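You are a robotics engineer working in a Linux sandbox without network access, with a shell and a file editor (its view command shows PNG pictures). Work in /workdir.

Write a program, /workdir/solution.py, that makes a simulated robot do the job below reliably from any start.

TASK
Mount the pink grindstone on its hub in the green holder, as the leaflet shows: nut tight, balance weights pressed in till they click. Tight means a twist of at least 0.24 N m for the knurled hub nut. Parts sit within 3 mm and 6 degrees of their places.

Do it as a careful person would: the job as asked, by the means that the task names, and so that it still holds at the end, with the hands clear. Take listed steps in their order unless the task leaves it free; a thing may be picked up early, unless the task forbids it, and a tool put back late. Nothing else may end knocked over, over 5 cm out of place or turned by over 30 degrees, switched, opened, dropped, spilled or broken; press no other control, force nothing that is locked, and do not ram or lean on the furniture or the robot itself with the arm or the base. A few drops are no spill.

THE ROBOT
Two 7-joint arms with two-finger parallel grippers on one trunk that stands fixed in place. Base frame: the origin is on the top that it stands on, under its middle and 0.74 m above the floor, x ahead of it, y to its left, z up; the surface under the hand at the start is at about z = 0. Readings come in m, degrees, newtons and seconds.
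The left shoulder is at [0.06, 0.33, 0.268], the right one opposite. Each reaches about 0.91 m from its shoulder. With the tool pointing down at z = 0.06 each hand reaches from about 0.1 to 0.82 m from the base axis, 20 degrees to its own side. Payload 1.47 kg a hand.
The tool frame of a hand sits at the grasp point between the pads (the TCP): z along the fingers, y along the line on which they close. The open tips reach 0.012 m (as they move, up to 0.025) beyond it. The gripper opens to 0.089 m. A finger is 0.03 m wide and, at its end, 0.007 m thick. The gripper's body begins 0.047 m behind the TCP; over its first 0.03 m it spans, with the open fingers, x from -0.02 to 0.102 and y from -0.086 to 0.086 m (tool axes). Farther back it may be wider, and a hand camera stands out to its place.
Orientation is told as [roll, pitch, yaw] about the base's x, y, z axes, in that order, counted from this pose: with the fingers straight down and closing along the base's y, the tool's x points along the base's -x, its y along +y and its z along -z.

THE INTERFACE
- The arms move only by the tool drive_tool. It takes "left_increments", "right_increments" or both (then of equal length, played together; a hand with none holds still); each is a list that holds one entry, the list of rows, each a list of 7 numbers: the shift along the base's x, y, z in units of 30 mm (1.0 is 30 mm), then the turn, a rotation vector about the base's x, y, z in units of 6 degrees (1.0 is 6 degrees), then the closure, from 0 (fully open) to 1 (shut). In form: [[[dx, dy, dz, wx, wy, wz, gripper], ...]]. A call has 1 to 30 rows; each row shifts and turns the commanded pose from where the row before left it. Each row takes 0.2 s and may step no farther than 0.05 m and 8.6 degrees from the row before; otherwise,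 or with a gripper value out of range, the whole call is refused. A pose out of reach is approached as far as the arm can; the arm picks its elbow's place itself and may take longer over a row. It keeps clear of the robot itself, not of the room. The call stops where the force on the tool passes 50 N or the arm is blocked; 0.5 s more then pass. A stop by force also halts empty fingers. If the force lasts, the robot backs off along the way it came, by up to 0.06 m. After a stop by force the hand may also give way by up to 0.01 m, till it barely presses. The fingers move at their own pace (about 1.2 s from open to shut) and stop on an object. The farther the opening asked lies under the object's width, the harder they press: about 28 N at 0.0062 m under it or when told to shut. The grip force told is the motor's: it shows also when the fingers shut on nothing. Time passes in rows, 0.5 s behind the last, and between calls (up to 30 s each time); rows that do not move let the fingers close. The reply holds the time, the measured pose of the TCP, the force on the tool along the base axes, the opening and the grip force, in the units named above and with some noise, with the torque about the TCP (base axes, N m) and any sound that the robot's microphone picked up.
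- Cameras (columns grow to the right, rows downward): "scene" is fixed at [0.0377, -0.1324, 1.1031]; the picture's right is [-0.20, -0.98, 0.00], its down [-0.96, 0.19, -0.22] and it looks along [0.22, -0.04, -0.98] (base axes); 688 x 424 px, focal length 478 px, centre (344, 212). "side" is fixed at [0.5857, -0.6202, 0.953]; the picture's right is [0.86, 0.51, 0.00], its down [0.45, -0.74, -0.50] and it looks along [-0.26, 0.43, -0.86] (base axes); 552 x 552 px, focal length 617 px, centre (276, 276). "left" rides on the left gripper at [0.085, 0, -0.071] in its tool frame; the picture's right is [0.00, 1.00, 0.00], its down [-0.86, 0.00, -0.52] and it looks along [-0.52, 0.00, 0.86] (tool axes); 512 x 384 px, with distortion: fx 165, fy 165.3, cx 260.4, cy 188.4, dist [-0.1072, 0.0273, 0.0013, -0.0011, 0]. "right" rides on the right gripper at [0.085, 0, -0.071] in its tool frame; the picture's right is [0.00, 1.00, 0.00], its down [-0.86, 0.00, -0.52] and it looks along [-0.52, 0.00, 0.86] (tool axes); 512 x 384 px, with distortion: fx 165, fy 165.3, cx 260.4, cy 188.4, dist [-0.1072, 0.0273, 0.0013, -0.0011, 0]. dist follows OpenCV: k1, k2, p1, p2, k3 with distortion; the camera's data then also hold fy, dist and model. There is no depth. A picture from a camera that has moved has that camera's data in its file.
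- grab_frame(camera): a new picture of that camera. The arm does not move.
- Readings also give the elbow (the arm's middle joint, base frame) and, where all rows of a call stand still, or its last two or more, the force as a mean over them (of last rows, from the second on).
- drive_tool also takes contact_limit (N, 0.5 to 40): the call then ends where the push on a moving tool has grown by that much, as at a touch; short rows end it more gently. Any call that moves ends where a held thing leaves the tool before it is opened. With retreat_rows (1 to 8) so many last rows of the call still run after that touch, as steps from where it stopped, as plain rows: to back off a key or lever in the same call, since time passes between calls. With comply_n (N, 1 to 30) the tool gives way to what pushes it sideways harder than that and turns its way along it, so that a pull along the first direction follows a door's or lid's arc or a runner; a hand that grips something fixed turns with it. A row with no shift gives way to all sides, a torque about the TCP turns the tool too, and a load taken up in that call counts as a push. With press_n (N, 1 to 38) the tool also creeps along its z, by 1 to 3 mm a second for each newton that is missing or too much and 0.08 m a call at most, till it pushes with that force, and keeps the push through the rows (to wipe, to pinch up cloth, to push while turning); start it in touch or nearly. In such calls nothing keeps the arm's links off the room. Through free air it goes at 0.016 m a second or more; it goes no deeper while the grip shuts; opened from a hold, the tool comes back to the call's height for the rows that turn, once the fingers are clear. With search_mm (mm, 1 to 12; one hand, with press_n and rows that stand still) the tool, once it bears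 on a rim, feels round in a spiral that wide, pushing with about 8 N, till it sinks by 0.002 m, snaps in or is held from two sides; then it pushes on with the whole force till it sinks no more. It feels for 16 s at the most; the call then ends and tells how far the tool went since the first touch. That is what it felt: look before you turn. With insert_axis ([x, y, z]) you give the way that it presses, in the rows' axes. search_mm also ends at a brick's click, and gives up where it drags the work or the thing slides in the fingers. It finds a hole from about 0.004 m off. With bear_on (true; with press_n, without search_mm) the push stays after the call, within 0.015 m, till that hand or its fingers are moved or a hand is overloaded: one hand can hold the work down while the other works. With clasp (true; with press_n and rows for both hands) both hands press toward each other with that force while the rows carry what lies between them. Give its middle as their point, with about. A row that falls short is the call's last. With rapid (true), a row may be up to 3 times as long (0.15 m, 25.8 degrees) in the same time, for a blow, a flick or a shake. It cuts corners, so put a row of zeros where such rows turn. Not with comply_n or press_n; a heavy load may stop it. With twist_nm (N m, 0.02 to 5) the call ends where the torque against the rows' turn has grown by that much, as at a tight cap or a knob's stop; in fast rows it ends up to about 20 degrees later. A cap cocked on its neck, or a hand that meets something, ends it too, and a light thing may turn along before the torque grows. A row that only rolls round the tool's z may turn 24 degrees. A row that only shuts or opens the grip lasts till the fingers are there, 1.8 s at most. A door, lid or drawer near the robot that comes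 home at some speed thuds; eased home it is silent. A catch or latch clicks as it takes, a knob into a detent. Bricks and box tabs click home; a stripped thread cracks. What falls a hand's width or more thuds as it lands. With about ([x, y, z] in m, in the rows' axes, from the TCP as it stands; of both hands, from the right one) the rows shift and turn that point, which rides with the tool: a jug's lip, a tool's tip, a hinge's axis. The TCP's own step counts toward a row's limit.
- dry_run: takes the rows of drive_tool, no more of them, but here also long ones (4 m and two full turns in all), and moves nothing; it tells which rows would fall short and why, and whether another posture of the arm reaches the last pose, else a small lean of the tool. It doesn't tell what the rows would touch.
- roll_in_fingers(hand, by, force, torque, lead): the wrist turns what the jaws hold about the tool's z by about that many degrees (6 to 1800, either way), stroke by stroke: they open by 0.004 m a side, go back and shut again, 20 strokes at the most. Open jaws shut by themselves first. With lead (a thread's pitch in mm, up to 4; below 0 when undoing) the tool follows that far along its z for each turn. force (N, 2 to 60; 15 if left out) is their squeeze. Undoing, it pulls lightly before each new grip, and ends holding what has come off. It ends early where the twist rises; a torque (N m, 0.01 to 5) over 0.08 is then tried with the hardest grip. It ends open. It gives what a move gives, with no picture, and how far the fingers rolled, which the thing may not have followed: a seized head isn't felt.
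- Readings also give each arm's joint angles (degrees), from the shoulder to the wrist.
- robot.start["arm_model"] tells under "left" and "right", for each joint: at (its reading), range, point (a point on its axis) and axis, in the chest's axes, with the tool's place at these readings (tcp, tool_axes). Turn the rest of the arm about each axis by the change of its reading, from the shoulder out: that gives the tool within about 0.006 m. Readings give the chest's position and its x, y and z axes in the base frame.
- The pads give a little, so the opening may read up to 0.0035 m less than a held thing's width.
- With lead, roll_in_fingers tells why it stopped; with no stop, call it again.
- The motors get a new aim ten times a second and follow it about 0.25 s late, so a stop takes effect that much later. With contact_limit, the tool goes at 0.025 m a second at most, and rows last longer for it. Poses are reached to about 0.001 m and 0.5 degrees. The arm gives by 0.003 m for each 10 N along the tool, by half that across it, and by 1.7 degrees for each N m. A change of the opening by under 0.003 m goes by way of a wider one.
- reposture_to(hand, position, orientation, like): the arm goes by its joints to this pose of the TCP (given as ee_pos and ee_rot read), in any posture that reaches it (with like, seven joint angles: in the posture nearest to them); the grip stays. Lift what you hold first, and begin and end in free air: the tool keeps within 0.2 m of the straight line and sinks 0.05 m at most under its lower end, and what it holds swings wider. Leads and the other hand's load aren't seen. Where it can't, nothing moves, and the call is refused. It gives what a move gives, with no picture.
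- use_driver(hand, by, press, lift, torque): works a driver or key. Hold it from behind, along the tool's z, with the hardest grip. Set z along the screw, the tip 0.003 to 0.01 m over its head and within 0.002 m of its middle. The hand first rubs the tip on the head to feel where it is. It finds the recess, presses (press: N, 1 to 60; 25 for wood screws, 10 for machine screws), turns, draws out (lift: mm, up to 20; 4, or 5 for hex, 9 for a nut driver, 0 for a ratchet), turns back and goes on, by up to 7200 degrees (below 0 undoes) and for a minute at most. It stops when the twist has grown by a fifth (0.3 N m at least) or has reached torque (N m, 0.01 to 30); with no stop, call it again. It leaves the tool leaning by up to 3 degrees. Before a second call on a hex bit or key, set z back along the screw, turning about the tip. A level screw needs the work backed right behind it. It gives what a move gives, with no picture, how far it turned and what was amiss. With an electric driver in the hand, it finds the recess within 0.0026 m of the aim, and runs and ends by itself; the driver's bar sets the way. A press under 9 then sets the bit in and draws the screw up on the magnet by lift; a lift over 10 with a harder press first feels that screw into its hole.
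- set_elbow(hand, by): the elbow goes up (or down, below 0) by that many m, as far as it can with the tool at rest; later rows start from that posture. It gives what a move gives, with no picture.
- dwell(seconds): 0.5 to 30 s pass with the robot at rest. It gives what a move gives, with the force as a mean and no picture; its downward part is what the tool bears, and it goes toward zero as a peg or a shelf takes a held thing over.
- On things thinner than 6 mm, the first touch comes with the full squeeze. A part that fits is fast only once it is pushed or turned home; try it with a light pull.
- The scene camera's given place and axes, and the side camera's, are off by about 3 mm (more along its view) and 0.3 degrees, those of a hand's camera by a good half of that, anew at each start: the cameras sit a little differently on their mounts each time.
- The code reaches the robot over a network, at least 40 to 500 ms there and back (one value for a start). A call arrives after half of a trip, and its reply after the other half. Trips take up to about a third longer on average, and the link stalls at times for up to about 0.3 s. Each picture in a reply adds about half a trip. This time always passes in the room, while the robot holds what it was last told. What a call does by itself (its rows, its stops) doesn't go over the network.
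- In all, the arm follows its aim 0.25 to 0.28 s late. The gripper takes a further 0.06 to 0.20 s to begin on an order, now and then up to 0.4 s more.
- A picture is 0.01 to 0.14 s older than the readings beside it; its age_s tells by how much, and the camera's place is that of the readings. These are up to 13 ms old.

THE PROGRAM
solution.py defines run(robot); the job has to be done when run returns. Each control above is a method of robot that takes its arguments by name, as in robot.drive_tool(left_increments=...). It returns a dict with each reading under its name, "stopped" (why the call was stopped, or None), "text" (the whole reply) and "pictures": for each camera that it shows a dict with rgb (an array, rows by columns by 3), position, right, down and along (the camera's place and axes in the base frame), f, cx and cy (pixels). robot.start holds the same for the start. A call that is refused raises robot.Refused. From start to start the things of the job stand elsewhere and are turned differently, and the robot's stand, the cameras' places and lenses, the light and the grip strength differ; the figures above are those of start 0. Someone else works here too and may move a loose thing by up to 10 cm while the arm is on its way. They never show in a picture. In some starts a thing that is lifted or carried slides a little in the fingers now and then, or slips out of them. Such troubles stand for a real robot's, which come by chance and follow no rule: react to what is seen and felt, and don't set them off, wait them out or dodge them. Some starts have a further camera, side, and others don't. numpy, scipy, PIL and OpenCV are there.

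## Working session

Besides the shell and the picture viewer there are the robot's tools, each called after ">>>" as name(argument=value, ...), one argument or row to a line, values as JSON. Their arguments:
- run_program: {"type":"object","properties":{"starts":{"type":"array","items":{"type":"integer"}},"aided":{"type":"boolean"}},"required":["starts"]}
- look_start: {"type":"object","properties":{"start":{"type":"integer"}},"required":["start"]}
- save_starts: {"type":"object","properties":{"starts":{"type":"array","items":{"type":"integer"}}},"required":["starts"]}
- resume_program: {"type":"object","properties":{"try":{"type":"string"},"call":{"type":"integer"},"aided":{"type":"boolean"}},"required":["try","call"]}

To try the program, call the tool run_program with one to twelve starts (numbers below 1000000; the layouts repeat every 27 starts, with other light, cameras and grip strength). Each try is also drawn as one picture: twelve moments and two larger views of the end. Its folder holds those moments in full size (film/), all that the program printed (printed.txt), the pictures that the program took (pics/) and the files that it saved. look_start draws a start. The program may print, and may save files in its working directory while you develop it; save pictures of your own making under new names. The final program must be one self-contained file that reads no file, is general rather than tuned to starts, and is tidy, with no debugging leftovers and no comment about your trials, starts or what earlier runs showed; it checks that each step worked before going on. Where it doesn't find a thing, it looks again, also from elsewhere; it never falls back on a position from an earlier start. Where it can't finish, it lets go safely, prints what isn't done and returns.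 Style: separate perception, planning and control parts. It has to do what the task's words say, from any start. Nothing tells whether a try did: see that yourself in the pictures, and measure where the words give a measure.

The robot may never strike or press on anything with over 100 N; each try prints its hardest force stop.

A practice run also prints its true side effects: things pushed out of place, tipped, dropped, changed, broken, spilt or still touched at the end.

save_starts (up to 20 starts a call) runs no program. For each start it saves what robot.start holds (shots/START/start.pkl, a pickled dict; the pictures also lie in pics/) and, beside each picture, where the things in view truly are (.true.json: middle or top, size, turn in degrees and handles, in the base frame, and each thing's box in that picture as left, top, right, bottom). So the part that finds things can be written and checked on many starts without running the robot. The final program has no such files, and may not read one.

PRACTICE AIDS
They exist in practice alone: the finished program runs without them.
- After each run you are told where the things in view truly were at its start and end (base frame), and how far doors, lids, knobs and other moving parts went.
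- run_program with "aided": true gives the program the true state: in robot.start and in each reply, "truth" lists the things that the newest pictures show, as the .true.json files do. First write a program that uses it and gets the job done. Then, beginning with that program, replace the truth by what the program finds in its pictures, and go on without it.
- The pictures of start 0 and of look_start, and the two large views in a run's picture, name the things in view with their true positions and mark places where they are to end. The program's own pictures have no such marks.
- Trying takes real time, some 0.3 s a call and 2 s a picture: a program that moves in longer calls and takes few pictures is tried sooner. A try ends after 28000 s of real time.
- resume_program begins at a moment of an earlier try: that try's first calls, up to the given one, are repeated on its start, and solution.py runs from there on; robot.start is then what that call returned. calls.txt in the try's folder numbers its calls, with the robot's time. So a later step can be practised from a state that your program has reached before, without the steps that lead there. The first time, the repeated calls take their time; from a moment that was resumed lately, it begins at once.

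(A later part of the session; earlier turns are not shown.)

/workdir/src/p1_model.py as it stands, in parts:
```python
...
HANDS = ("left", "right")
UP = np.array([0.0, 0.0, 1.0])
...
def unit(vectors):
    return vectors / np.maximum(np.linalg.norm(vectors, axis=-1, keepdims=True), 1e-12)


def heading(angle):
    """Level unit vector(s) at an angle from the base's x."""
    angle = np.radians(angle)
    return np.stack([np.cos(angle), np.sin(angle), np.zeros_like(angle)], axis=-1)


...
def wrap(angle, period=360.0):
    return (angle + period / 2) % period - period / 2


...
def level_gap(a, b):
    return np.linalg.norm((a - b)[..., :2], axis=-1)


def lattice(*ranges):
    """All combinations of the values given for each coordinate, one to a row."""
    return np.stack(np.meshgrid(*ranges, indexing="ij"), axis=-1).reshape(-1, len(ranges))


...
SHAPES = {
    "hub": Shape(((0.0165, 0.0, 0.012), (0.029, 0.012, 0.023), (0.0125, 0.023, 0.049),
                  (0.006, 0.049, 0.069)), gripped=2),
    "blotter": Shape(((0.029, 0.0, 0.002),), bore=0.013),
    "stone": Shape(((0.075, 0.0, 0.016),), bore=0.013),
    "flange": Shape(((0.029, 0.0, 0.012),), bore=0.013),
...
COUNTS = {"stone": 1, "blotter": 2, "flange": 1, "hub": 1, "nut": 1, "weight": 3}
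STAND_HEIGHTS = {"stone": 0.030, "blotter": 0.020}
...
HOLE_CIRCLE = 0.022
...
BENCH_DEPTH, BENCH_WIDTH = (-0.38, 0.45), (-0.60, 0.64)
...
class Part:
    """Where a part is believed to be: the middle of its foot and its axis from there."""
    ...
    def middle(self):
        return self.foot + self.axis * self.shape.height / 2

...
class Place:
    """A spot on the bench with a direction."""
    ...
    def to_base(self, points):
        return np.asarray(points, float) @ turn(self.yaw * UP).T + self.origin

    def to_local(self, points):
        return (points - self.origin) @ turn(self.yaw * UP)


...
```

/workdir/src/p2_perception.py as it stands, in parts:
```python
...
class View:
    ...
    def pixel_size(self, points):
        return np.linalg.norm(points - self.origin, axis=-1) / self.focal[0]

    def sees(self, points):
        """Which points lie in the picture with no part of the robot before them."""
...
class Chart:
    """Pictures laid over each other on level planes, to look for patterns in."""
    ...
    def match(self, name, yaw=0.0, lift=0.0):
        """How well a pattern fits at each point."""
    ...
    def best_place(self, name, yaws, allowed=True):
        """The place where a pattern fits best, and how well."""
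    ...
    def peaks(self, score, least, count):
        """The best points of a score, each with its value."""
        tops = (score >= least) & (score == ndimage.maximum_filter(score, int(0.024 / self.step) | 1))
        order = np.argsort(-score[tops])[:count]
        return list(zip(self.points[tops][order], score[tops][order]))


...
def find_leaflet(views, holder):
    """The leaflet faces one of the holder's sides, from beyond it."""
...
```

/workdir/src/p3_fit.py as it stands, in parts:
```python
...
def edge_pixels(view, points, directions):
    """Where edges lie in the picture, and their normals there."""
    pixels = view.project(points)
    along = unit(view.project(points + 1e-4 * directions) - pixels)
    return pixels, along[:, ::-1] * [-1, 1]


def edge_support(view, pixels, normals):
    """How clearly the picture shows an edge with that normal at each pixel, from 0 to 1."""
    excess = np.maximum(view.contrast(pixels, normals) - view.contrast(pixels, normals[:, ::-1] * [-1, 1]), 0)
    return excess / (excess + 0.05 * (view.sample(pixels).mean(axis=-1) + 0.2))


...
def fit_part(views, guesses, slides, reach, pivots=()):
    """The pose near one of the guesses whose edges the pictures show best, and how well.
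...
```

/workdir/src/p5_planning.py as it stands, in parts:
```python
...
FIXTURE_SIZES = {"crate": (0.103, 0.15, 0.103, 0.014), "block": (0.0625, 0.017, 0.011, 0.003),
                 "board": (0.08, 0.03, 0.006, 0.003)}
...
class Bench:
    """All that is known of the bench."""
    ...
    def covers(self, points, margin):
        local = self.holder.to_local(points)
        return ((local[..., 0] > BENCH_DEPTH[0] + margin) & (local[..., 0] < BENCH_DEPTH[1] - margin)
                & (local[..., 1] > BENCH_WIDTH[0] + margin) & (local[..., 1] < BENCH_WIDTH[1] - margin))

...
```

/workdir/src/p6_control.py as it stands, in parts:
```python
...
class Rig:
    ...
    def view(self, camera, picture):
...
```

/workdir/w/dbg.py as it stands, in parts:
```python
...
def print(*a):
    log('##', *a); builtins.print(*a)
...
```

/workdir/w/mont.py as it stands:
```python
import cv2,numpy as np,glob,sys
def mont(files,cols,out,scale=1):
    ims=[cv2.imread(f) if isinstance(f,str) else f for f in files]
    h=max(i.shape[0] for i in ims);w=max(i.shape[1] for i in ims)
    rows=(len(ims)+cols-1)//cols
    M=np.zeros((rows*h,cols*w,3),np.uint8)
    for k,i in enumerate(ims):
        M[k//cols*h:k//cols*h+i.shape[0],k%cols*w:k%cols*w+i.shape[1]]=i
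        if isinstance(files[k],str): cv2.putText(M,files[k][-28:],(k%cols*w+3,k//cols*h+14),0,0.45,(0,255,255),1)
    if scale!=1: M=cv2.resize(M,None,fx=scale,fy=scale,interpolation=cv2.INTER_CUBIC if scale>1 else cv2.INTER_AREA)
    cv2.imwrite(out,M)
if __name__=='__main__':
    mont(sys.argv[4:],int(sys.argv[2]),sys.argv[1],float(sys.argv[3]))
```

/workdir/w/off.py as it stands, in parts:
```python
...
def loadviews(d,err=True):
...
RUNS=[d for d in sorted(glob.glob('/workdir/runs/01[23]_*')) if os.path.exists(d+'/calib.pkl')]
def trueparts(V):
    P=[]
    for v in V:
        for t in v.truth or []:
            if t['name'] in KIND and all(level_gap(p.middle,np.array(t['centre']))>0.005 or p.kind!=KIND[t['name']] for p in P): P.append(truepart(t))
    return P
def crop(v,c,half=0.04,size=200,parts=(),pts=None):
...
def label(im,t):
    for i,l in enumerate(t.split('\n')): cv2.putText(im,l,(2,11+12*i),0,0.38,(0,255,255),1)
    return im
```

View /workdir/w/a.png

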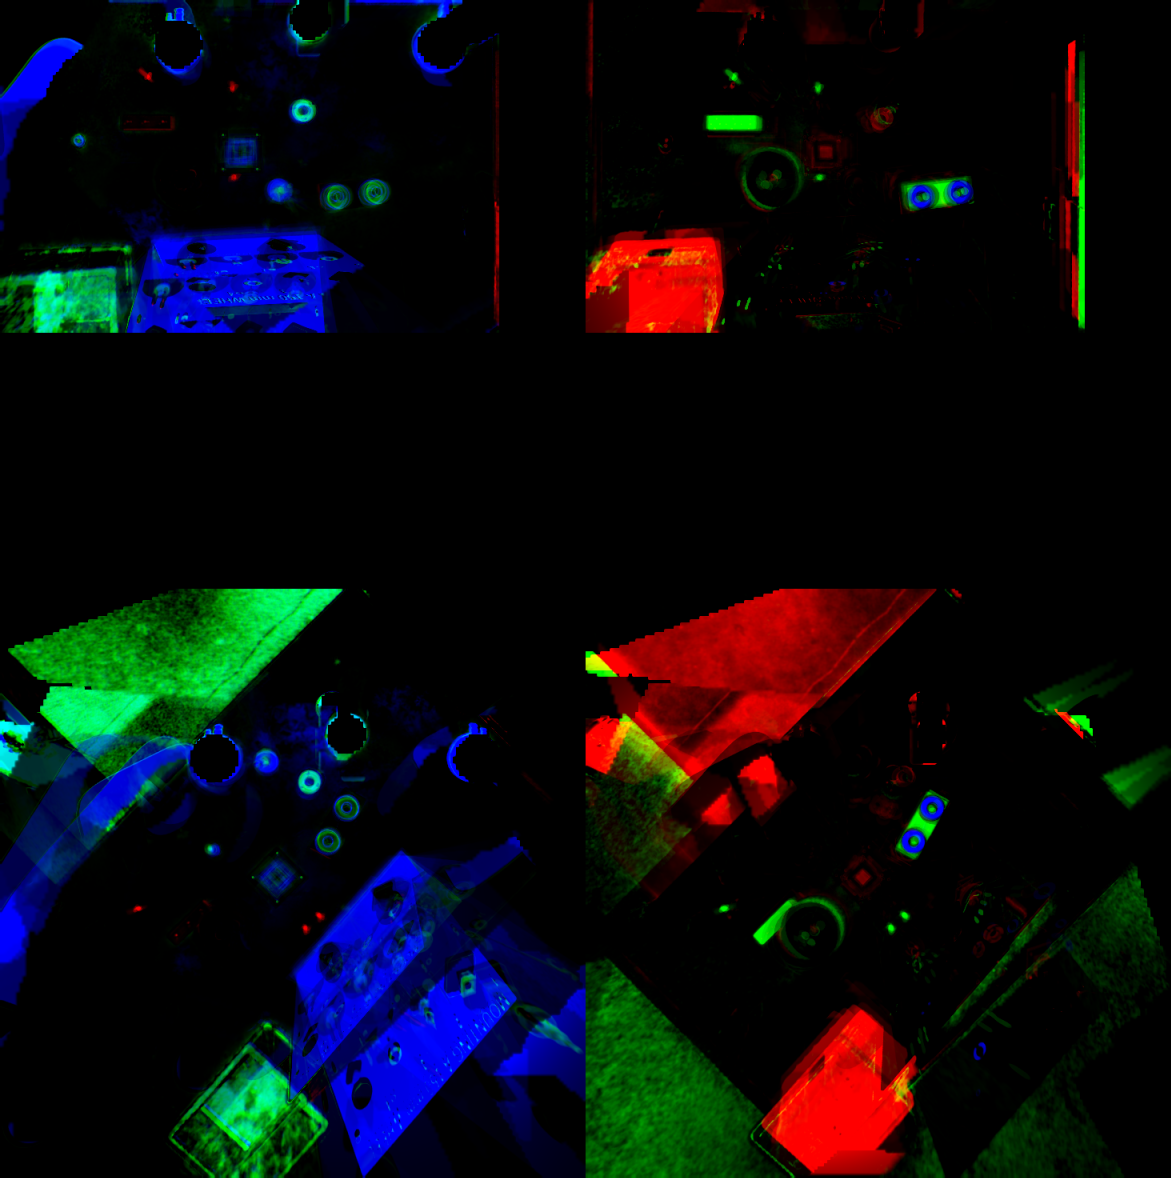

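```bash
cd /workdir/w; cat > ../src/p4_find.py <<'E'


LEVEL = np.eye(3)[:2]
LEAST_SUPPORT = {"stone": 0.45, "blotter": 0.5, "flange": 0.42, "hub": 0.33, "nut": 0.38, "weight": 0.55}


def best_views(views, point):
    """The hand cameras' views that show a point best."""
    shown = [view for view in views
             if view.camera in HANDS and view.sees(point[None])[0] and unit(view.origin - point)[2] > 0.45]
    return sorted(shown, key=lambda view: view.pixel_size(point) / unit(view.origin - point)[2])[:3]


def resting_poses(kind, point):
    """The ways in which a part may rest at a point."""
    poses = [Part(kind, point)]
    if kind == "weight":
        shape = SHAPES[kind]
        poses += [Part(kind, point + shape.radius * UP - 0.55 * shape.height * axis, axis)
                  for axis in heading(np.arange(0.0, 360.0, 15.0))]
    return poses


def fit_resting(views, poses, reach):
    """The pose, near the given ones and on their level, that the pictures show; and how clearly."""
    views = best_views(views, poses[0].middle)
    return fit_part(views, poses, LEVEL, reach, [UP]) if views else (poses[0], 0.0)


def find_parts(chart, kind, height, allowed):
    """The parts of a kind that rest at a height, each with how sure that is, the surest first."""
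    score = chart.match(kind, lift=height)
    if kind == "weight":
        score = np.maximum(score, chart.match("lying weight", lift=height))
    found = []
    for point, value in chart.peaks(np.where(allowed, score, -1), 0.2, COUNTS[kind] + 3):
        part, support = fit_resting(chart.views, resting_poses(kind, point + height * UP), 0.009)
        if support > LEAST_SUPPORT[kind]:
            found.append((support + 0.3 * value, part))
    return sorted(found, key=lambda entry: -entry[0])
E
cat > det.py <<'E'
from off import *
import collections
R=collections.defaultdict(list);ims=[]
LS=dict(LEAST_SUPPORT)
for k in LEAST_SUPPORT: LEAST_SUPPORT[k]=0
def allow(b,ch):
    a=b.covers(ch.points,0.03);l=b.leaflet.to_local(ch.points);a&=~((l[...,0]>-0.005)&(np.abs(l[...,1])<0.23))
    for c in ([0.06,0.33,0],[0.06,-0.33,0],[0,0,0]): a&=level_gap(ch.points,np.array(c))>0.075
    a&=np.abs(b.holder.to_local(ch.points)).max(-1)>0.055
    return a
def ev(ch,b,T,key,d,kinds):
    a=allow(b,ch)
    for k in kinds:
        aa=a.copy()
        for t in T:
            if list(COUNTS).index(t.kind)<list(COUNTS).index(k) or key!='all' and t.kind!=k: aa&=level_gap(ch.points,t.middle)>min(t.shape.radius+0.004,0.05)
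        F=find_parts(ch,k,STAND_HEIGHTS.get(k,0.),aa);tr=[p for p in T if p.kind==k];n=0
        for c,p in F:
            t=min(tr,key=lambda t:level_gap(p.middle,t.middle));e=level_gap(p.middle,t.middle)*1000;s=fit_resting(ch.views,[p],0.002)[1]
            ok=e<3 and p.axis@t.axis>0.98;n+=ok
            R[key,k,ok].append((round(s,2),round(c,2),round(e,1)))
            if ok!=(s>LS[k]) and best_views(ch.views,p.middle): ims.append(label(crop(best_views(ch.views,p.middle)[0],p.middle,p.shape.radius+0.02,160,[p]),f'{key} {d[-2:]} {k} {ok}\ns{s:.2f} c{c:.2f} e{e:.0f}'))
        if n<(COUNTS[k] if key=='all' else 1): print('MISS',key,d,k,n)
for d in RUNS:
    V,E=loadviews(d);T=trueparts(V);W=[v for v in V if not v.tag.startswith(('hover','near'))]
    b=Bench(Place(*E['holder']),Place(*E['leaflet']));t0=time.time()
    c=b.holder.to_base(lattice(BENCH_DEPTH,BENCH_WIDTH,[0]));ev(Chart(W,c.min(0),c.max(0),0.002),b,T,'all',d,COUNTS)
    for v in V:
        if v.tag.startswith('hover'):
            p=v.hands[HANDS.index(v.camera)][0];ev(Chart([v],p-0.15,p+0.15,0.002),b,T,'one',d,[v.tag.split()[1]])
for k in sorted(R):
    r=np.array(R[k]);print(k,len(r),r.min(0),r.max(0))
mont(ims[:40],10,'a.png')
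E
python3 det.py
```

```text
MISS one /workdir/runs/012_start27 weight 0
MISS one /workdir/runs/012_start28 nut 0
('all', 'blotter', np.True_) 24 [0.86 1.06 0.1 ] [0.89 1.15 1.4 ]
('all', 'flange', np.False_) 33 [  0.14   0.22 283.2 ] [  0.35   0.48 929.5 ]
('all', 'flange', np.True_) 12 [0.74 0.98 0.3 ] [0.81 1.09 1.2 ]
('all', 'hub', np.False_) 15 [  0.     0.16 227.6 ] [  0.26   0.39 816.1 ]
('all', 'hub', np.True_) 12 [0.43 0.61 0.1 ] [0.61 0.81 1.2 ]
('all', 'nut', np.False_) 9 [  0.     0.12 130.7 ] [  0.37   0.48 886.6 ]
('all', 'nut', np.True_) 12 [0.52 0.65 0.2 ] [0.7 0.9 1.2]
('all', 'stone', np.False_) 1 [  0.26   0.34 350.8 ] [  0.26   0.34 350.8 ]
('all', 'stone', np.True_) 12 [0.63 0.9  0.  ] [0.72 0.98 1.1 ]
('all', 'weight', np.False_) 1 [  0.27   0.41 101.  ] [  0.27   0.41 101.  ]
('all', 'weight', np.True_) 36 [0.66 0.88 0.  ] [0.83 1.08 1.1 ]
('one', 'blotter', np.True_) 32 [0.86 1.13 0.2 ] [0.89 1.18 1.5 ]
('one', 'flange', np.False_) 6 [ 0.1   0.15 20.6 ] [ 0.25  0.29 42.2 ]
('one', 'flange', np.True_) 8 [0.65 0.76 0.3 ] [0.8  1.09 1.  ]
('one', 'hub', np.False_) 11 [ 0.    0.17 42.4 ] [  0.19   0.36 213.9 ]
('one', 'hub', np.True_) 11 [0.43 0.64 0.3 ] [0.7  0.97 1.7 ]
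('one', 'nut', np.False_) 6 [ 0.    0.15 97.6 ] [  0.28   0.38 176.7 ]
('one', 'nut', np.True_) 7 [0.56 0.64 0.1 ] [0.86 1.15 1.5 ]
('one', 'weight', np.False_) 14 [0.31 0.39 7.6 ] [  0.8    1.07 155.5 ]
('one', 'weight', np.True_) 31 [0.53 0.67 0.1 ] [0.84 1.12 1.3 ]
```

View /workdir/w/a.png

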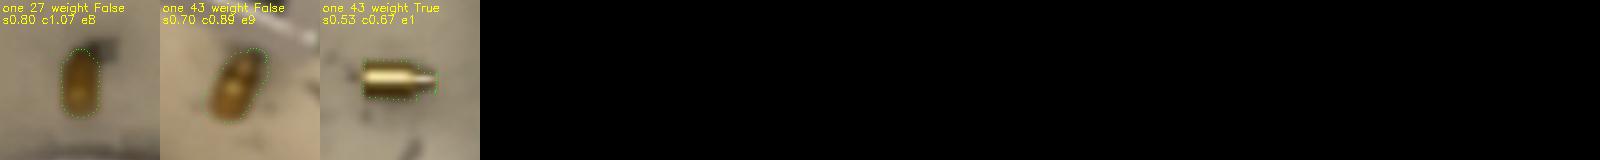

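```bash
cd /workdir/w; sed -i 's/"nut": 0.38, "weight": 0.55/"nut": 0.4, "weight": 0.45/' ../src/p4_find.py; cat > t.py <<'E'
from off import *
ims=[];res={}
for d in RUNS:
    V,E=loadviews(d);T=trueparts(V);f=[p for p in T if p.kind=='flange'][0]
    yaw=[t['yaw'] for v in V for t in v.truth if 'flange' in t['name']][0]
    f,_=fit_resting(V,[f],0.003)
    W=[v for v in V if v.camera in HANDS and v.sees(f.middle[None])[0] and v.pixel_size(f.middle)<0.00125 and unit(v.origin-f.middle)[2]>0.75]
    for v in W:
        g,_=fit_part([v],[f],LEVEL,0.002)
        A=np.arange(0,120,0.5);ar=heading(np.arange(0,360,20.))
        for rad in (0.0028,0.0031,0.0034,0.0037,0.004):
            C=g.foot+0.012*UP+HOLE_CIRCLE*heading(A[:,None]+[0,120,240]);P=(C[:,:,None]+rad*ar);D=np.broadcast_to(np.cross(UP,ar),P.shape)
            s=edge_support(v,*edge_pixels(v,P.reshape(-1,3),D.reshape(-1,3))).reshape(len(A),-1).mean(1)
            s=ndimage.gaussian_filter1d(s,2,mode='wrap')
            res.setdefault(rad,[]).append([wrap(A[s.argmax()]-yaw-30,120),s.max(),np.median(s)])
        ims.append((v.pixel_size(f.middle),label(crop(v,f.middle+0.006*UP,0.036,260),f'{d[-2:]} {v.id} {res[0.0034][-1][0]}')))
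for r in res: a=np.array(res[r]);print(r,len(a),a.mean(0),a.std(0),np.abs(a[:,0]).max(),a[:,1].min())
mont([np.clip(x[1]*1.6,0,255).astype(np.uint8) for x in sorted(ims,key=lambda x:x[0])[:12]],6,'a.png')
for d in RUNS:
    V,E=loadviews(d);W=[v for v in V if not v.tag.startswith(('hover','near'))]
    b=Bench(Place(*E['holder']),Place(*E['leaflet']));t0=time.time()
    c=b.holder.to_base(lattice(BENCH_DEPTH,BENCH_WIDTH,[0]));ch=Chart(W,c.min(0),c.max(0),0.003);a=b.covers(ch.points,0.06);o=[]
    for n in FIXTURE_SIZES:
        t=[t for v in V for t in v.truth if t['name'] in('weight '+n,'blotter '+n,'black '+n)][0];p,s=ch.best_place(n,np.arange(0,180,6),a)
        o.append(f"{n} {((p.origin[:2]-t['centre'][:2])*1000).round()} {wrap(p.yaw-t['yaw'],180):.0f} {s:.2f}")
    t=[t for v in V for t in v.truth if t['name']=='leaflet'][0];lf=find_leaflet(W,b.holder)
    print(d[-2:],*o,'leaf',(lf.to_local(np.array(t['centre']))*1000).round(),round(lf.yaw-t['yaw']-90),round(time.time()-t0))
E
python3 t.py
```

```text
0.0028 21 [0.143 0.51  0.089] [1.415 0.088 0.025] 4.5 0.35913783826044454
0.0031 21 [0.714 0.507 0.092] [1.563 0.078 0.025] 5.0 0.3696717334591336
0.0034 21 [0.714 0.505 0.095] [1.823 0.062 0.024] 4.5 0.37995927811297936
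0.0037 21 [0.048 0.508 0.1  ] [1.786 0.062 0.024] 3.0 0.38924517942808523
0.004 21 [0.476 0.509 0.107] [1.651 0.061 0.025] 3.0 0.38508030959838635
27 crate [1. 3.] -87 0.79 block [2. 2.] 0 0.90 board [ 0. -7.] -1 0.76 leaf [ 97.   1. 133.] 0 4
28 crate [  0. -15.] -87 0.78 block [1. 2.] 0 0.56 board [ 1. -1.] 4 0.74 leaf [ 96.   2. 133.] -1 4
31 crate [10.  0.] 87 0.77 block [-1. -1.] 0 0.66 board [-3. -2.] -3 0.77 leaf [101.   1. 133.] -1 4
33 crate [ 16. -21.] 87 0.90 block [2. 2.] 0 0.85 board [ 0. -1.] 3 0.81 leaf [ 97.  -2. 133.] -1 4
35 crate [10. -3.] 87 0.86 block [ 2. -1.] 0 0.44 board [ 0. -6.] 0 0.72 leaf [ 90.   2. 133.] -1 4
46 crate [-3. -5.] -90 0.79 block [1. 3.] -3 0.83 board [ 1. -4.] 2 0.77 leaf [100.  -4. 133.] 0 7
49 crate [-12. -21.] -87 0.67 block [1. 2.] 0 0.86 board [-5. -1.] 2 0.81 leaf [ 97.   6. 133.] -1 4
51 crate [ 10. -21.] 87 0.81 block [-1. -1.] 0 0.55 board [ 2. -3.] 2 0.78 leaf [ 98.  -1. 133.] -1 4
36 crate [-11. -21.] -72 0.78 block [ 1. -1.] -3 0.83 board [ 4. -5.] 1 0.79 leaf [ 96.  -0. 133.] 1 6
39 crate [-5.  0.] 84 0.81 block [ 1. -2.] 3 0.65 board [ 0. -3.] -1 0.77 leaf [ 93.   0. 133.] -1 7
43 crate [1. 3.] -87 0.85 block [-1.  2.] 0 0.76 board [ 0. -4.] -2 0.74 leaf [ 98.   2. 133.] -1 4
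53 crate [ 1. -8.] -90 0.85 block [-1.  4.] 3 0.79 board [ 2. -5.] 2 0.77 leaf [104.   2. 133.] 0 7
```

View /workdir/w/a.png

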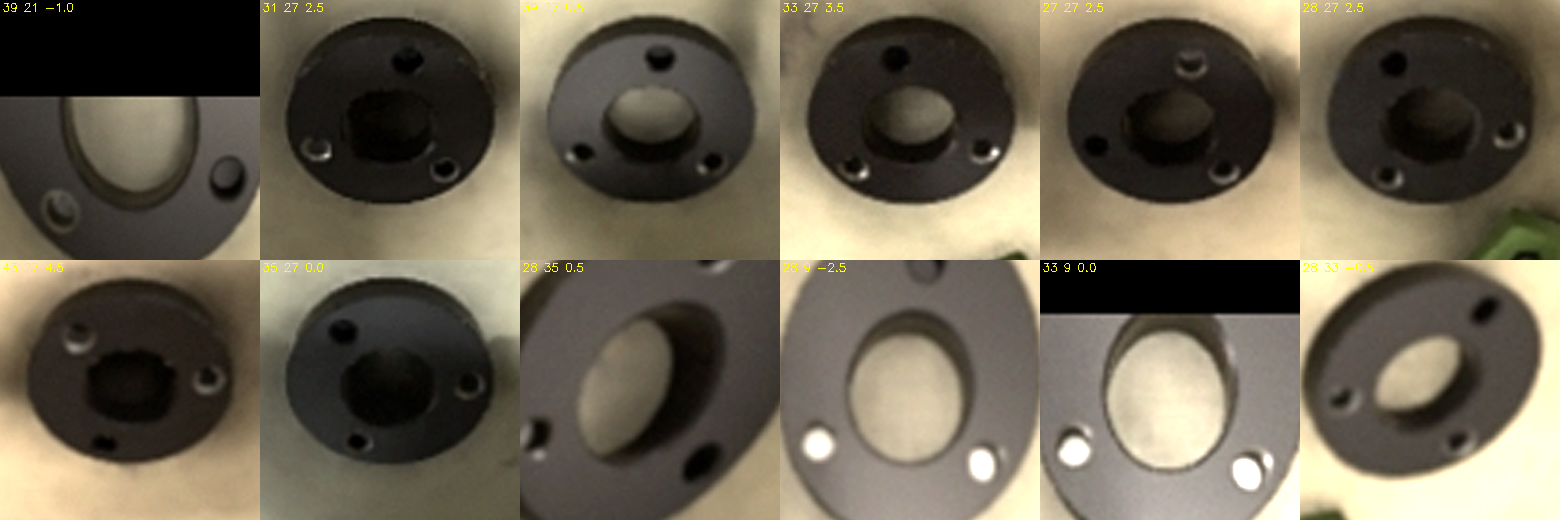

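```bash
cd /workdir; grep -l "33" w/e*.py; sed -n '/^def run/,$p' runs/007_start10/solution.py | cut -c1-220 | head -60; grep -A3 -i "roll\|rose" runs/008_start10/printed.txt | cut -c1-260 | head -24
```

```text
w/e1.py
w/e2.py
w/e3.py
w/e4.py
w/e5.py
w/e6.py
w/e7.py
w/e8.py
def run(robot):
    b=B(robot); c=np.array([0.369,-0.309,0]); th=33; u=np.array([0,1.,0]); Z=np.array([0,0,1.])
    b.grip('left',0)
    RL=rpy(0,th,90);RR=rpy(0,th,-90)
    go(b,'left',c+u*0.093+Z*0.1,RL);go(b,'right',c-u*0.093+Z*0.1,RR)
    b.pic('left','wpre');b.pic('right','wpre')
    raw2(b,-Z*0.078,-Z*0.078,10,contact_limit=5)
    raw2(b,-u*0.016,u*0.016,5,contact_limit=5)
    raw2(b,-u*0.003,u*0.003,5)
    b.pic('side','wgrip')
    raw2(b,Z*0.02,Z*0.02,10); raw2(b,Z*0,Z*0,5); tr(b,'stone',cam='left')
    raw2(b,Z*0.07,Z*0.07,10); tr(b,'stone',cam='left')
    d=np.array([0.3303,-0.075,0])-c
    raw2(b,d,d,25); tr(b,'stone',cam='left'); b.pic('left','wover');b.pic('right','wover');b.pic('side','wover')
    raw2(b,-Z*0.03,-Z*0.03,10); tr(b,'stone',cam='left');b.pic('left','wover2')
    for i in range(4):
        raw2(b,-Z*0.01,-Z*0.01,8); tr(b,'stone','hub',cam='left')
    raw2(b,u*0.025,-u*0.025,4); raw2(b,Z*0.08,Z*0.08,4);tr(b,'stone',cam='left');b.pic('left','wdone')
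   > fingers rolled: 1050.0
   > strokes: 7
  TRUTH {'name': 'wheel hub', 'centre': [0.33, -0.075, 0.066], 'size': [0.058, 0.058, 0.069], 'yaw': -90.0, 'tilt': 0, 'foot_top_z': [0.032, 0.101]}
  TRUTH {'name': 'outer flange', 'centre': [0.331, -0.075, 0.08], 'size': [0.058, 0.058, 0.012], 'yaw': -93.0, 'tilt': 0, 'foot_top_z': [0.074, 0.086]}
--
   > fingers rolled: 910.0
   > strokes: 6
  TRUTH {'name': 'wheel hub', 'centre': [0.33, -0.075, 0.066], 'size': [0.058, 0.058, 0.069], 'yaw': -91.0, 'tilt': 0, 'foot_top_z': [0.032, 0.101]}
  TRUTH {'name': 'outer flange', 'centre': [0.331, -0.075, 0.08], 'size': [0.058, 0.058, 0.012], 'yaw': -93.0, 'tilt': 0, 'foot_top_z': [0.074, 0.086]}
--
right t 388.9 [0.3298, -0.0754, 0.1151] [-0.2, 0.4, -129.3] F [-0.3, -0.4, -0.4] M [-0.01, -0.01, 0.01] w 0.0448 0.0 q [25.1, -9.1, 18.2, 146.9, 4.7, 41.4, -11.1] STOP the twist at the wrist rose to the torque asked for
   > fingers rolled: 235.0
   > strokes: 4
   > stopped: the twist at the wrist rose to the torque asked for
  TRUTH {'name': 'wheel hub', 'centre': [0.33, -0.075, 0.066], 'size': [0.058, 0.058, 0.069], 'yaw': -92.0, 'tilt': 0, 'foot_top_z': [0.032, 0.101]}
  TRUTH {'name': 'outer flange', 'centre': [0.33, -0.075, 0.08], 'size': [0.058, 0.058, 0.012], 'yaw': -94.0, 'tilt': 0, 'foot_top_z': [0.074, 0.086]}
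  TRUTH {'name': 'knurled hub nut', 'centre': [0.33, -0.075, 0.095], 'size': [0.03, 0.03, 0.019], 'yaw': 9.0, 'tilt': 0, 'foot_top_z': [0.086, 0.105]}
```

```bash
cd /workdir; grep -v "^   >" runs/007_start10/printed.txt | sed 's/ q \[.*\]//; s/M \[[^]]*\]//' | cut -c1-170 | sed -n 4,40p
```

```text
go right [ 0.369 -0.402  0.1  ] [ -31.   -3.   -0.  146.   33.   60. -143.] 0
right t 90.8 [0.3685, -0.4023, 0.0999] [-0.1, 33.2, -90.0] F [-0.4, 0.6, 0.1]  w 0.0887 0.1  
left t 95.5 [0.3687, -0.216, 0.0223] [-0.1, 32.9, 89.9] F [-0.7, 0.0, 0.0]  w 0.0888 0.0  
right t 95.5 [0.3687, -0.4015, 0.022] [-0.1, 33.2, -90.1] F [0.3, 0.4, 0.4]  w 0.0887 0.1  
left t 97.2 [0.3691, -0.2322, 0.0219] [-0.1, 32.8, 89.9] F [1.3, -0.3, 0.9]  w 0.0888 0.0  
right t 97.2 [0.3692, -0.3858, 0.0216] [-0.1, 33.2, -90.1] F [0.1, 1.4, 0.4]  w 0.0887 0.0  
left t 99.0 [0.3685, -0.2354, 0.0218] [-0.1, 32.8, 89.9] F [-1.0, 0.2, 0.3]  w 0.0888 0.0  
right t 99.0 [0.369, -0.383, 0.0216] [-0.1, 33.2, -90.0] F [-0.2, 0.1, 0.6]  w 0.0887 0.0  
left t 102.2 [0.3685, -0.2339, 0.0413] [-0.2, 32.7, 89.7] F [-0.7, 3.4, -2.9]  w 0.089 0.2  
right t 102.2 [0.3687, -0.3837, 0.0415] [-0.2, 33.1, -90.3] F [0.8, -3.2, -2.2]  w 0.0887 0.1  
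left t 104.0 [0.3683, -0.2339, 0.0411] [-0.2, 32.7, 89.8] F [-1.3, 3.0, -3.0]  w 0.089 0.4  
right t 104.0 [0.3684, -0.3836, 0.0414] [-0.2, 33.1, -90.3] F [1.4, -3.4, -3.4]  w 0.0892 0.4  
  TRUTH {'name': 'pink grindstone', 'centre': [0.368, -0.309, 0.053], 'size': [0.15, 0.15, 0.016], 'yaw': -100.0, 'tilt': 0, 'foot_top_z': [0.044, 0.061]}
left t 107.2 [0.3683, -0.2341, 0.1109] [-0.2, 32.7, 89.7] F [-0.9, 2.4, -3.5]  w 0.0885 0.7  
right t 107.2 [0.3681, -0.3843, 0.1112] [-0.2, 33.1, -90.3] F [1.2, -1.6, -3.0]  w 0.0891 0.6  
  TRUTH {'name': 'pink grindstone', 'centre': [0.369, -0.309, 0.123], 'size': [0.15, 0.15, 0.016], 'yaw': -100.0, 'tilt': 0, 'foot_top_z': [0.114, 0.131]}
left t 113.4 [0.3311, 0.0008, 0.1115] [-0.2, 32.8, 89.7] F [-2.8, 4.4, -2.5]  w 0.0891 0.3  
right t 113.4 [0.3306, -0.1494, 0.1101] [-0.4, 33.1, -90.6] F [2.4, -4.1, -3.4]  w 0.0894 0.1  
  TRUTH {'name': 'pink grindstone', 'centre': [0.331, -0.074, 0.122], 'size': [0.15, 0.15, 0.016], 'yaw': -100.0, 'tilt': 1, 'foot_top_z': [0.113, 0.132]}
left t 117.8 [0.3317, 0.0011, 0.0814] [-0.3, 32.8, 89.6] F [-2.0, 2.2, -2.5]  w 0.0886 0.4  
right t 117.8 [0.3313, -0.1494, 0.0808] [-0.4, 33.2, -90.5] F [1.8, -2.5, -2.8]  w 0.0887 0.2  
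  TRUTH {'name': 'pink grindstone', 'centre': [0.332, -0.074, 0.092], 'size': [0.15, 0.15, 0.016], 'yaw': -100.0, 'tilt': 1, 'foot_top_z': [0.083, 0.101]}
left t 121.0 [0.331, 0.0006, 0.0716] [-0.2, 32.8, 89.7] F [-1.6, 3.4, -2.2]  w 0.0894 0.6  
right t 121.0 [0.3306, -0.1495, 0.0705] [-0.3, 33.1, -90.3] F [0.5, -4.6, -2.9]  w 0.089 0.2  
  TRUTH {'name': 'wheel hub', 'centre': [0.331, -0.074, 0.066], 'size': [0.058, 0.058, 0.069], 'yaw': -90.0, 'tilt': 0, 'foot_top_z': [0.032, 0.101]}
  TRUTH {'name': 'pink grindstone', 'centre': [0.331, -0.074, 0.083], 'size': [0.15, 0.15, 0.016], 'yaw': -100.0, 'tilt': 1, 'foot_top_z': [0.073, 0.092]}
  TRUTH {'name': 'knurled hub nut', 'centre': [0.13, -0.104, 0.01], 'size': [0.03, 0.03, 0.019], 'yaw': -11.0, 'tilt': 0, 'foot_top_z': [0.0, 0.019]}
left t 123.8 [0.3309, 0.0009, 0.0605] [-0.2, 32.8, 89.8] F [-1.0, 3.4, -2.9]  w 0.0894 0.2  
right t 123.8 [0.3309, -0.1492, 0.0603] [-0.3, 33.1, -90.3] F [0.4, -4.4, -3.3]  w 0.089 0.5  
  TRUTH {'name': 'wheel hub', 'centre': [0.331, -0.074, 0.066], 'size': [0.058, 0.058, 0.069], 'yaw': -90.0, 'tilt': 0, 'foot_top_z': [0.032, 0.101]}
  TRUTH {'name': 'pink grindstone', 'centre': [0.331, -0.074, 0.072], 'size': [0.15, 0.15, 0.016], 'yaw': -100.0, 'tilt': 1, 'foot_top_z': [0.063, 0.081]}
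  TRUTH {'name': 'knurled hub nut', 'centre': [0.13, -0.104, 0.01], 'size': [0.03, 0.03, 0.019], 'yaw': -11.0, 'tilt': 0, 'foot_top_z': [0.0, 0.019]}
left t 126.6 [0.3311, -0.0001, 0.0516] [-0.2, 33.0, 89.6] F [-2.8, 3.3, 1.1]  w 0.0888 0.2  
right t 126.6 [0.3311, -0.1484, 0.0511] [-0.2, 33.2, -90.0] F [-0.3, -3.0, 0.0]  w 0.0888 0.2  
  TRUTH {'name': 'wheel hub', 'centre': [0.331, -0.075, 0.066], 'size': [0.058, 0.058, 0.069], 'yaw': -90.0, 'tilt': 0, 'foot_top_z': [0.032, 0.101]}
  TRUTH {'name': 'pink grindstone', 'centre': [0.331, -0.074, 0.064], 'size': [0.15, 0.15, 0.016], 'yaw': -100.0, 'tilt': 0, 'foot_top_z': [0.056, 0.072]}
  TRUTH {'name': 'knurled hub nut', 'centre': [0.13, -0.104, 0.01], 'size': [0.03, 0.03, 0.019], 'yaw': -11.0, 'tilt': 0, 'foot_top_z': [0.0, 0.019]}
```

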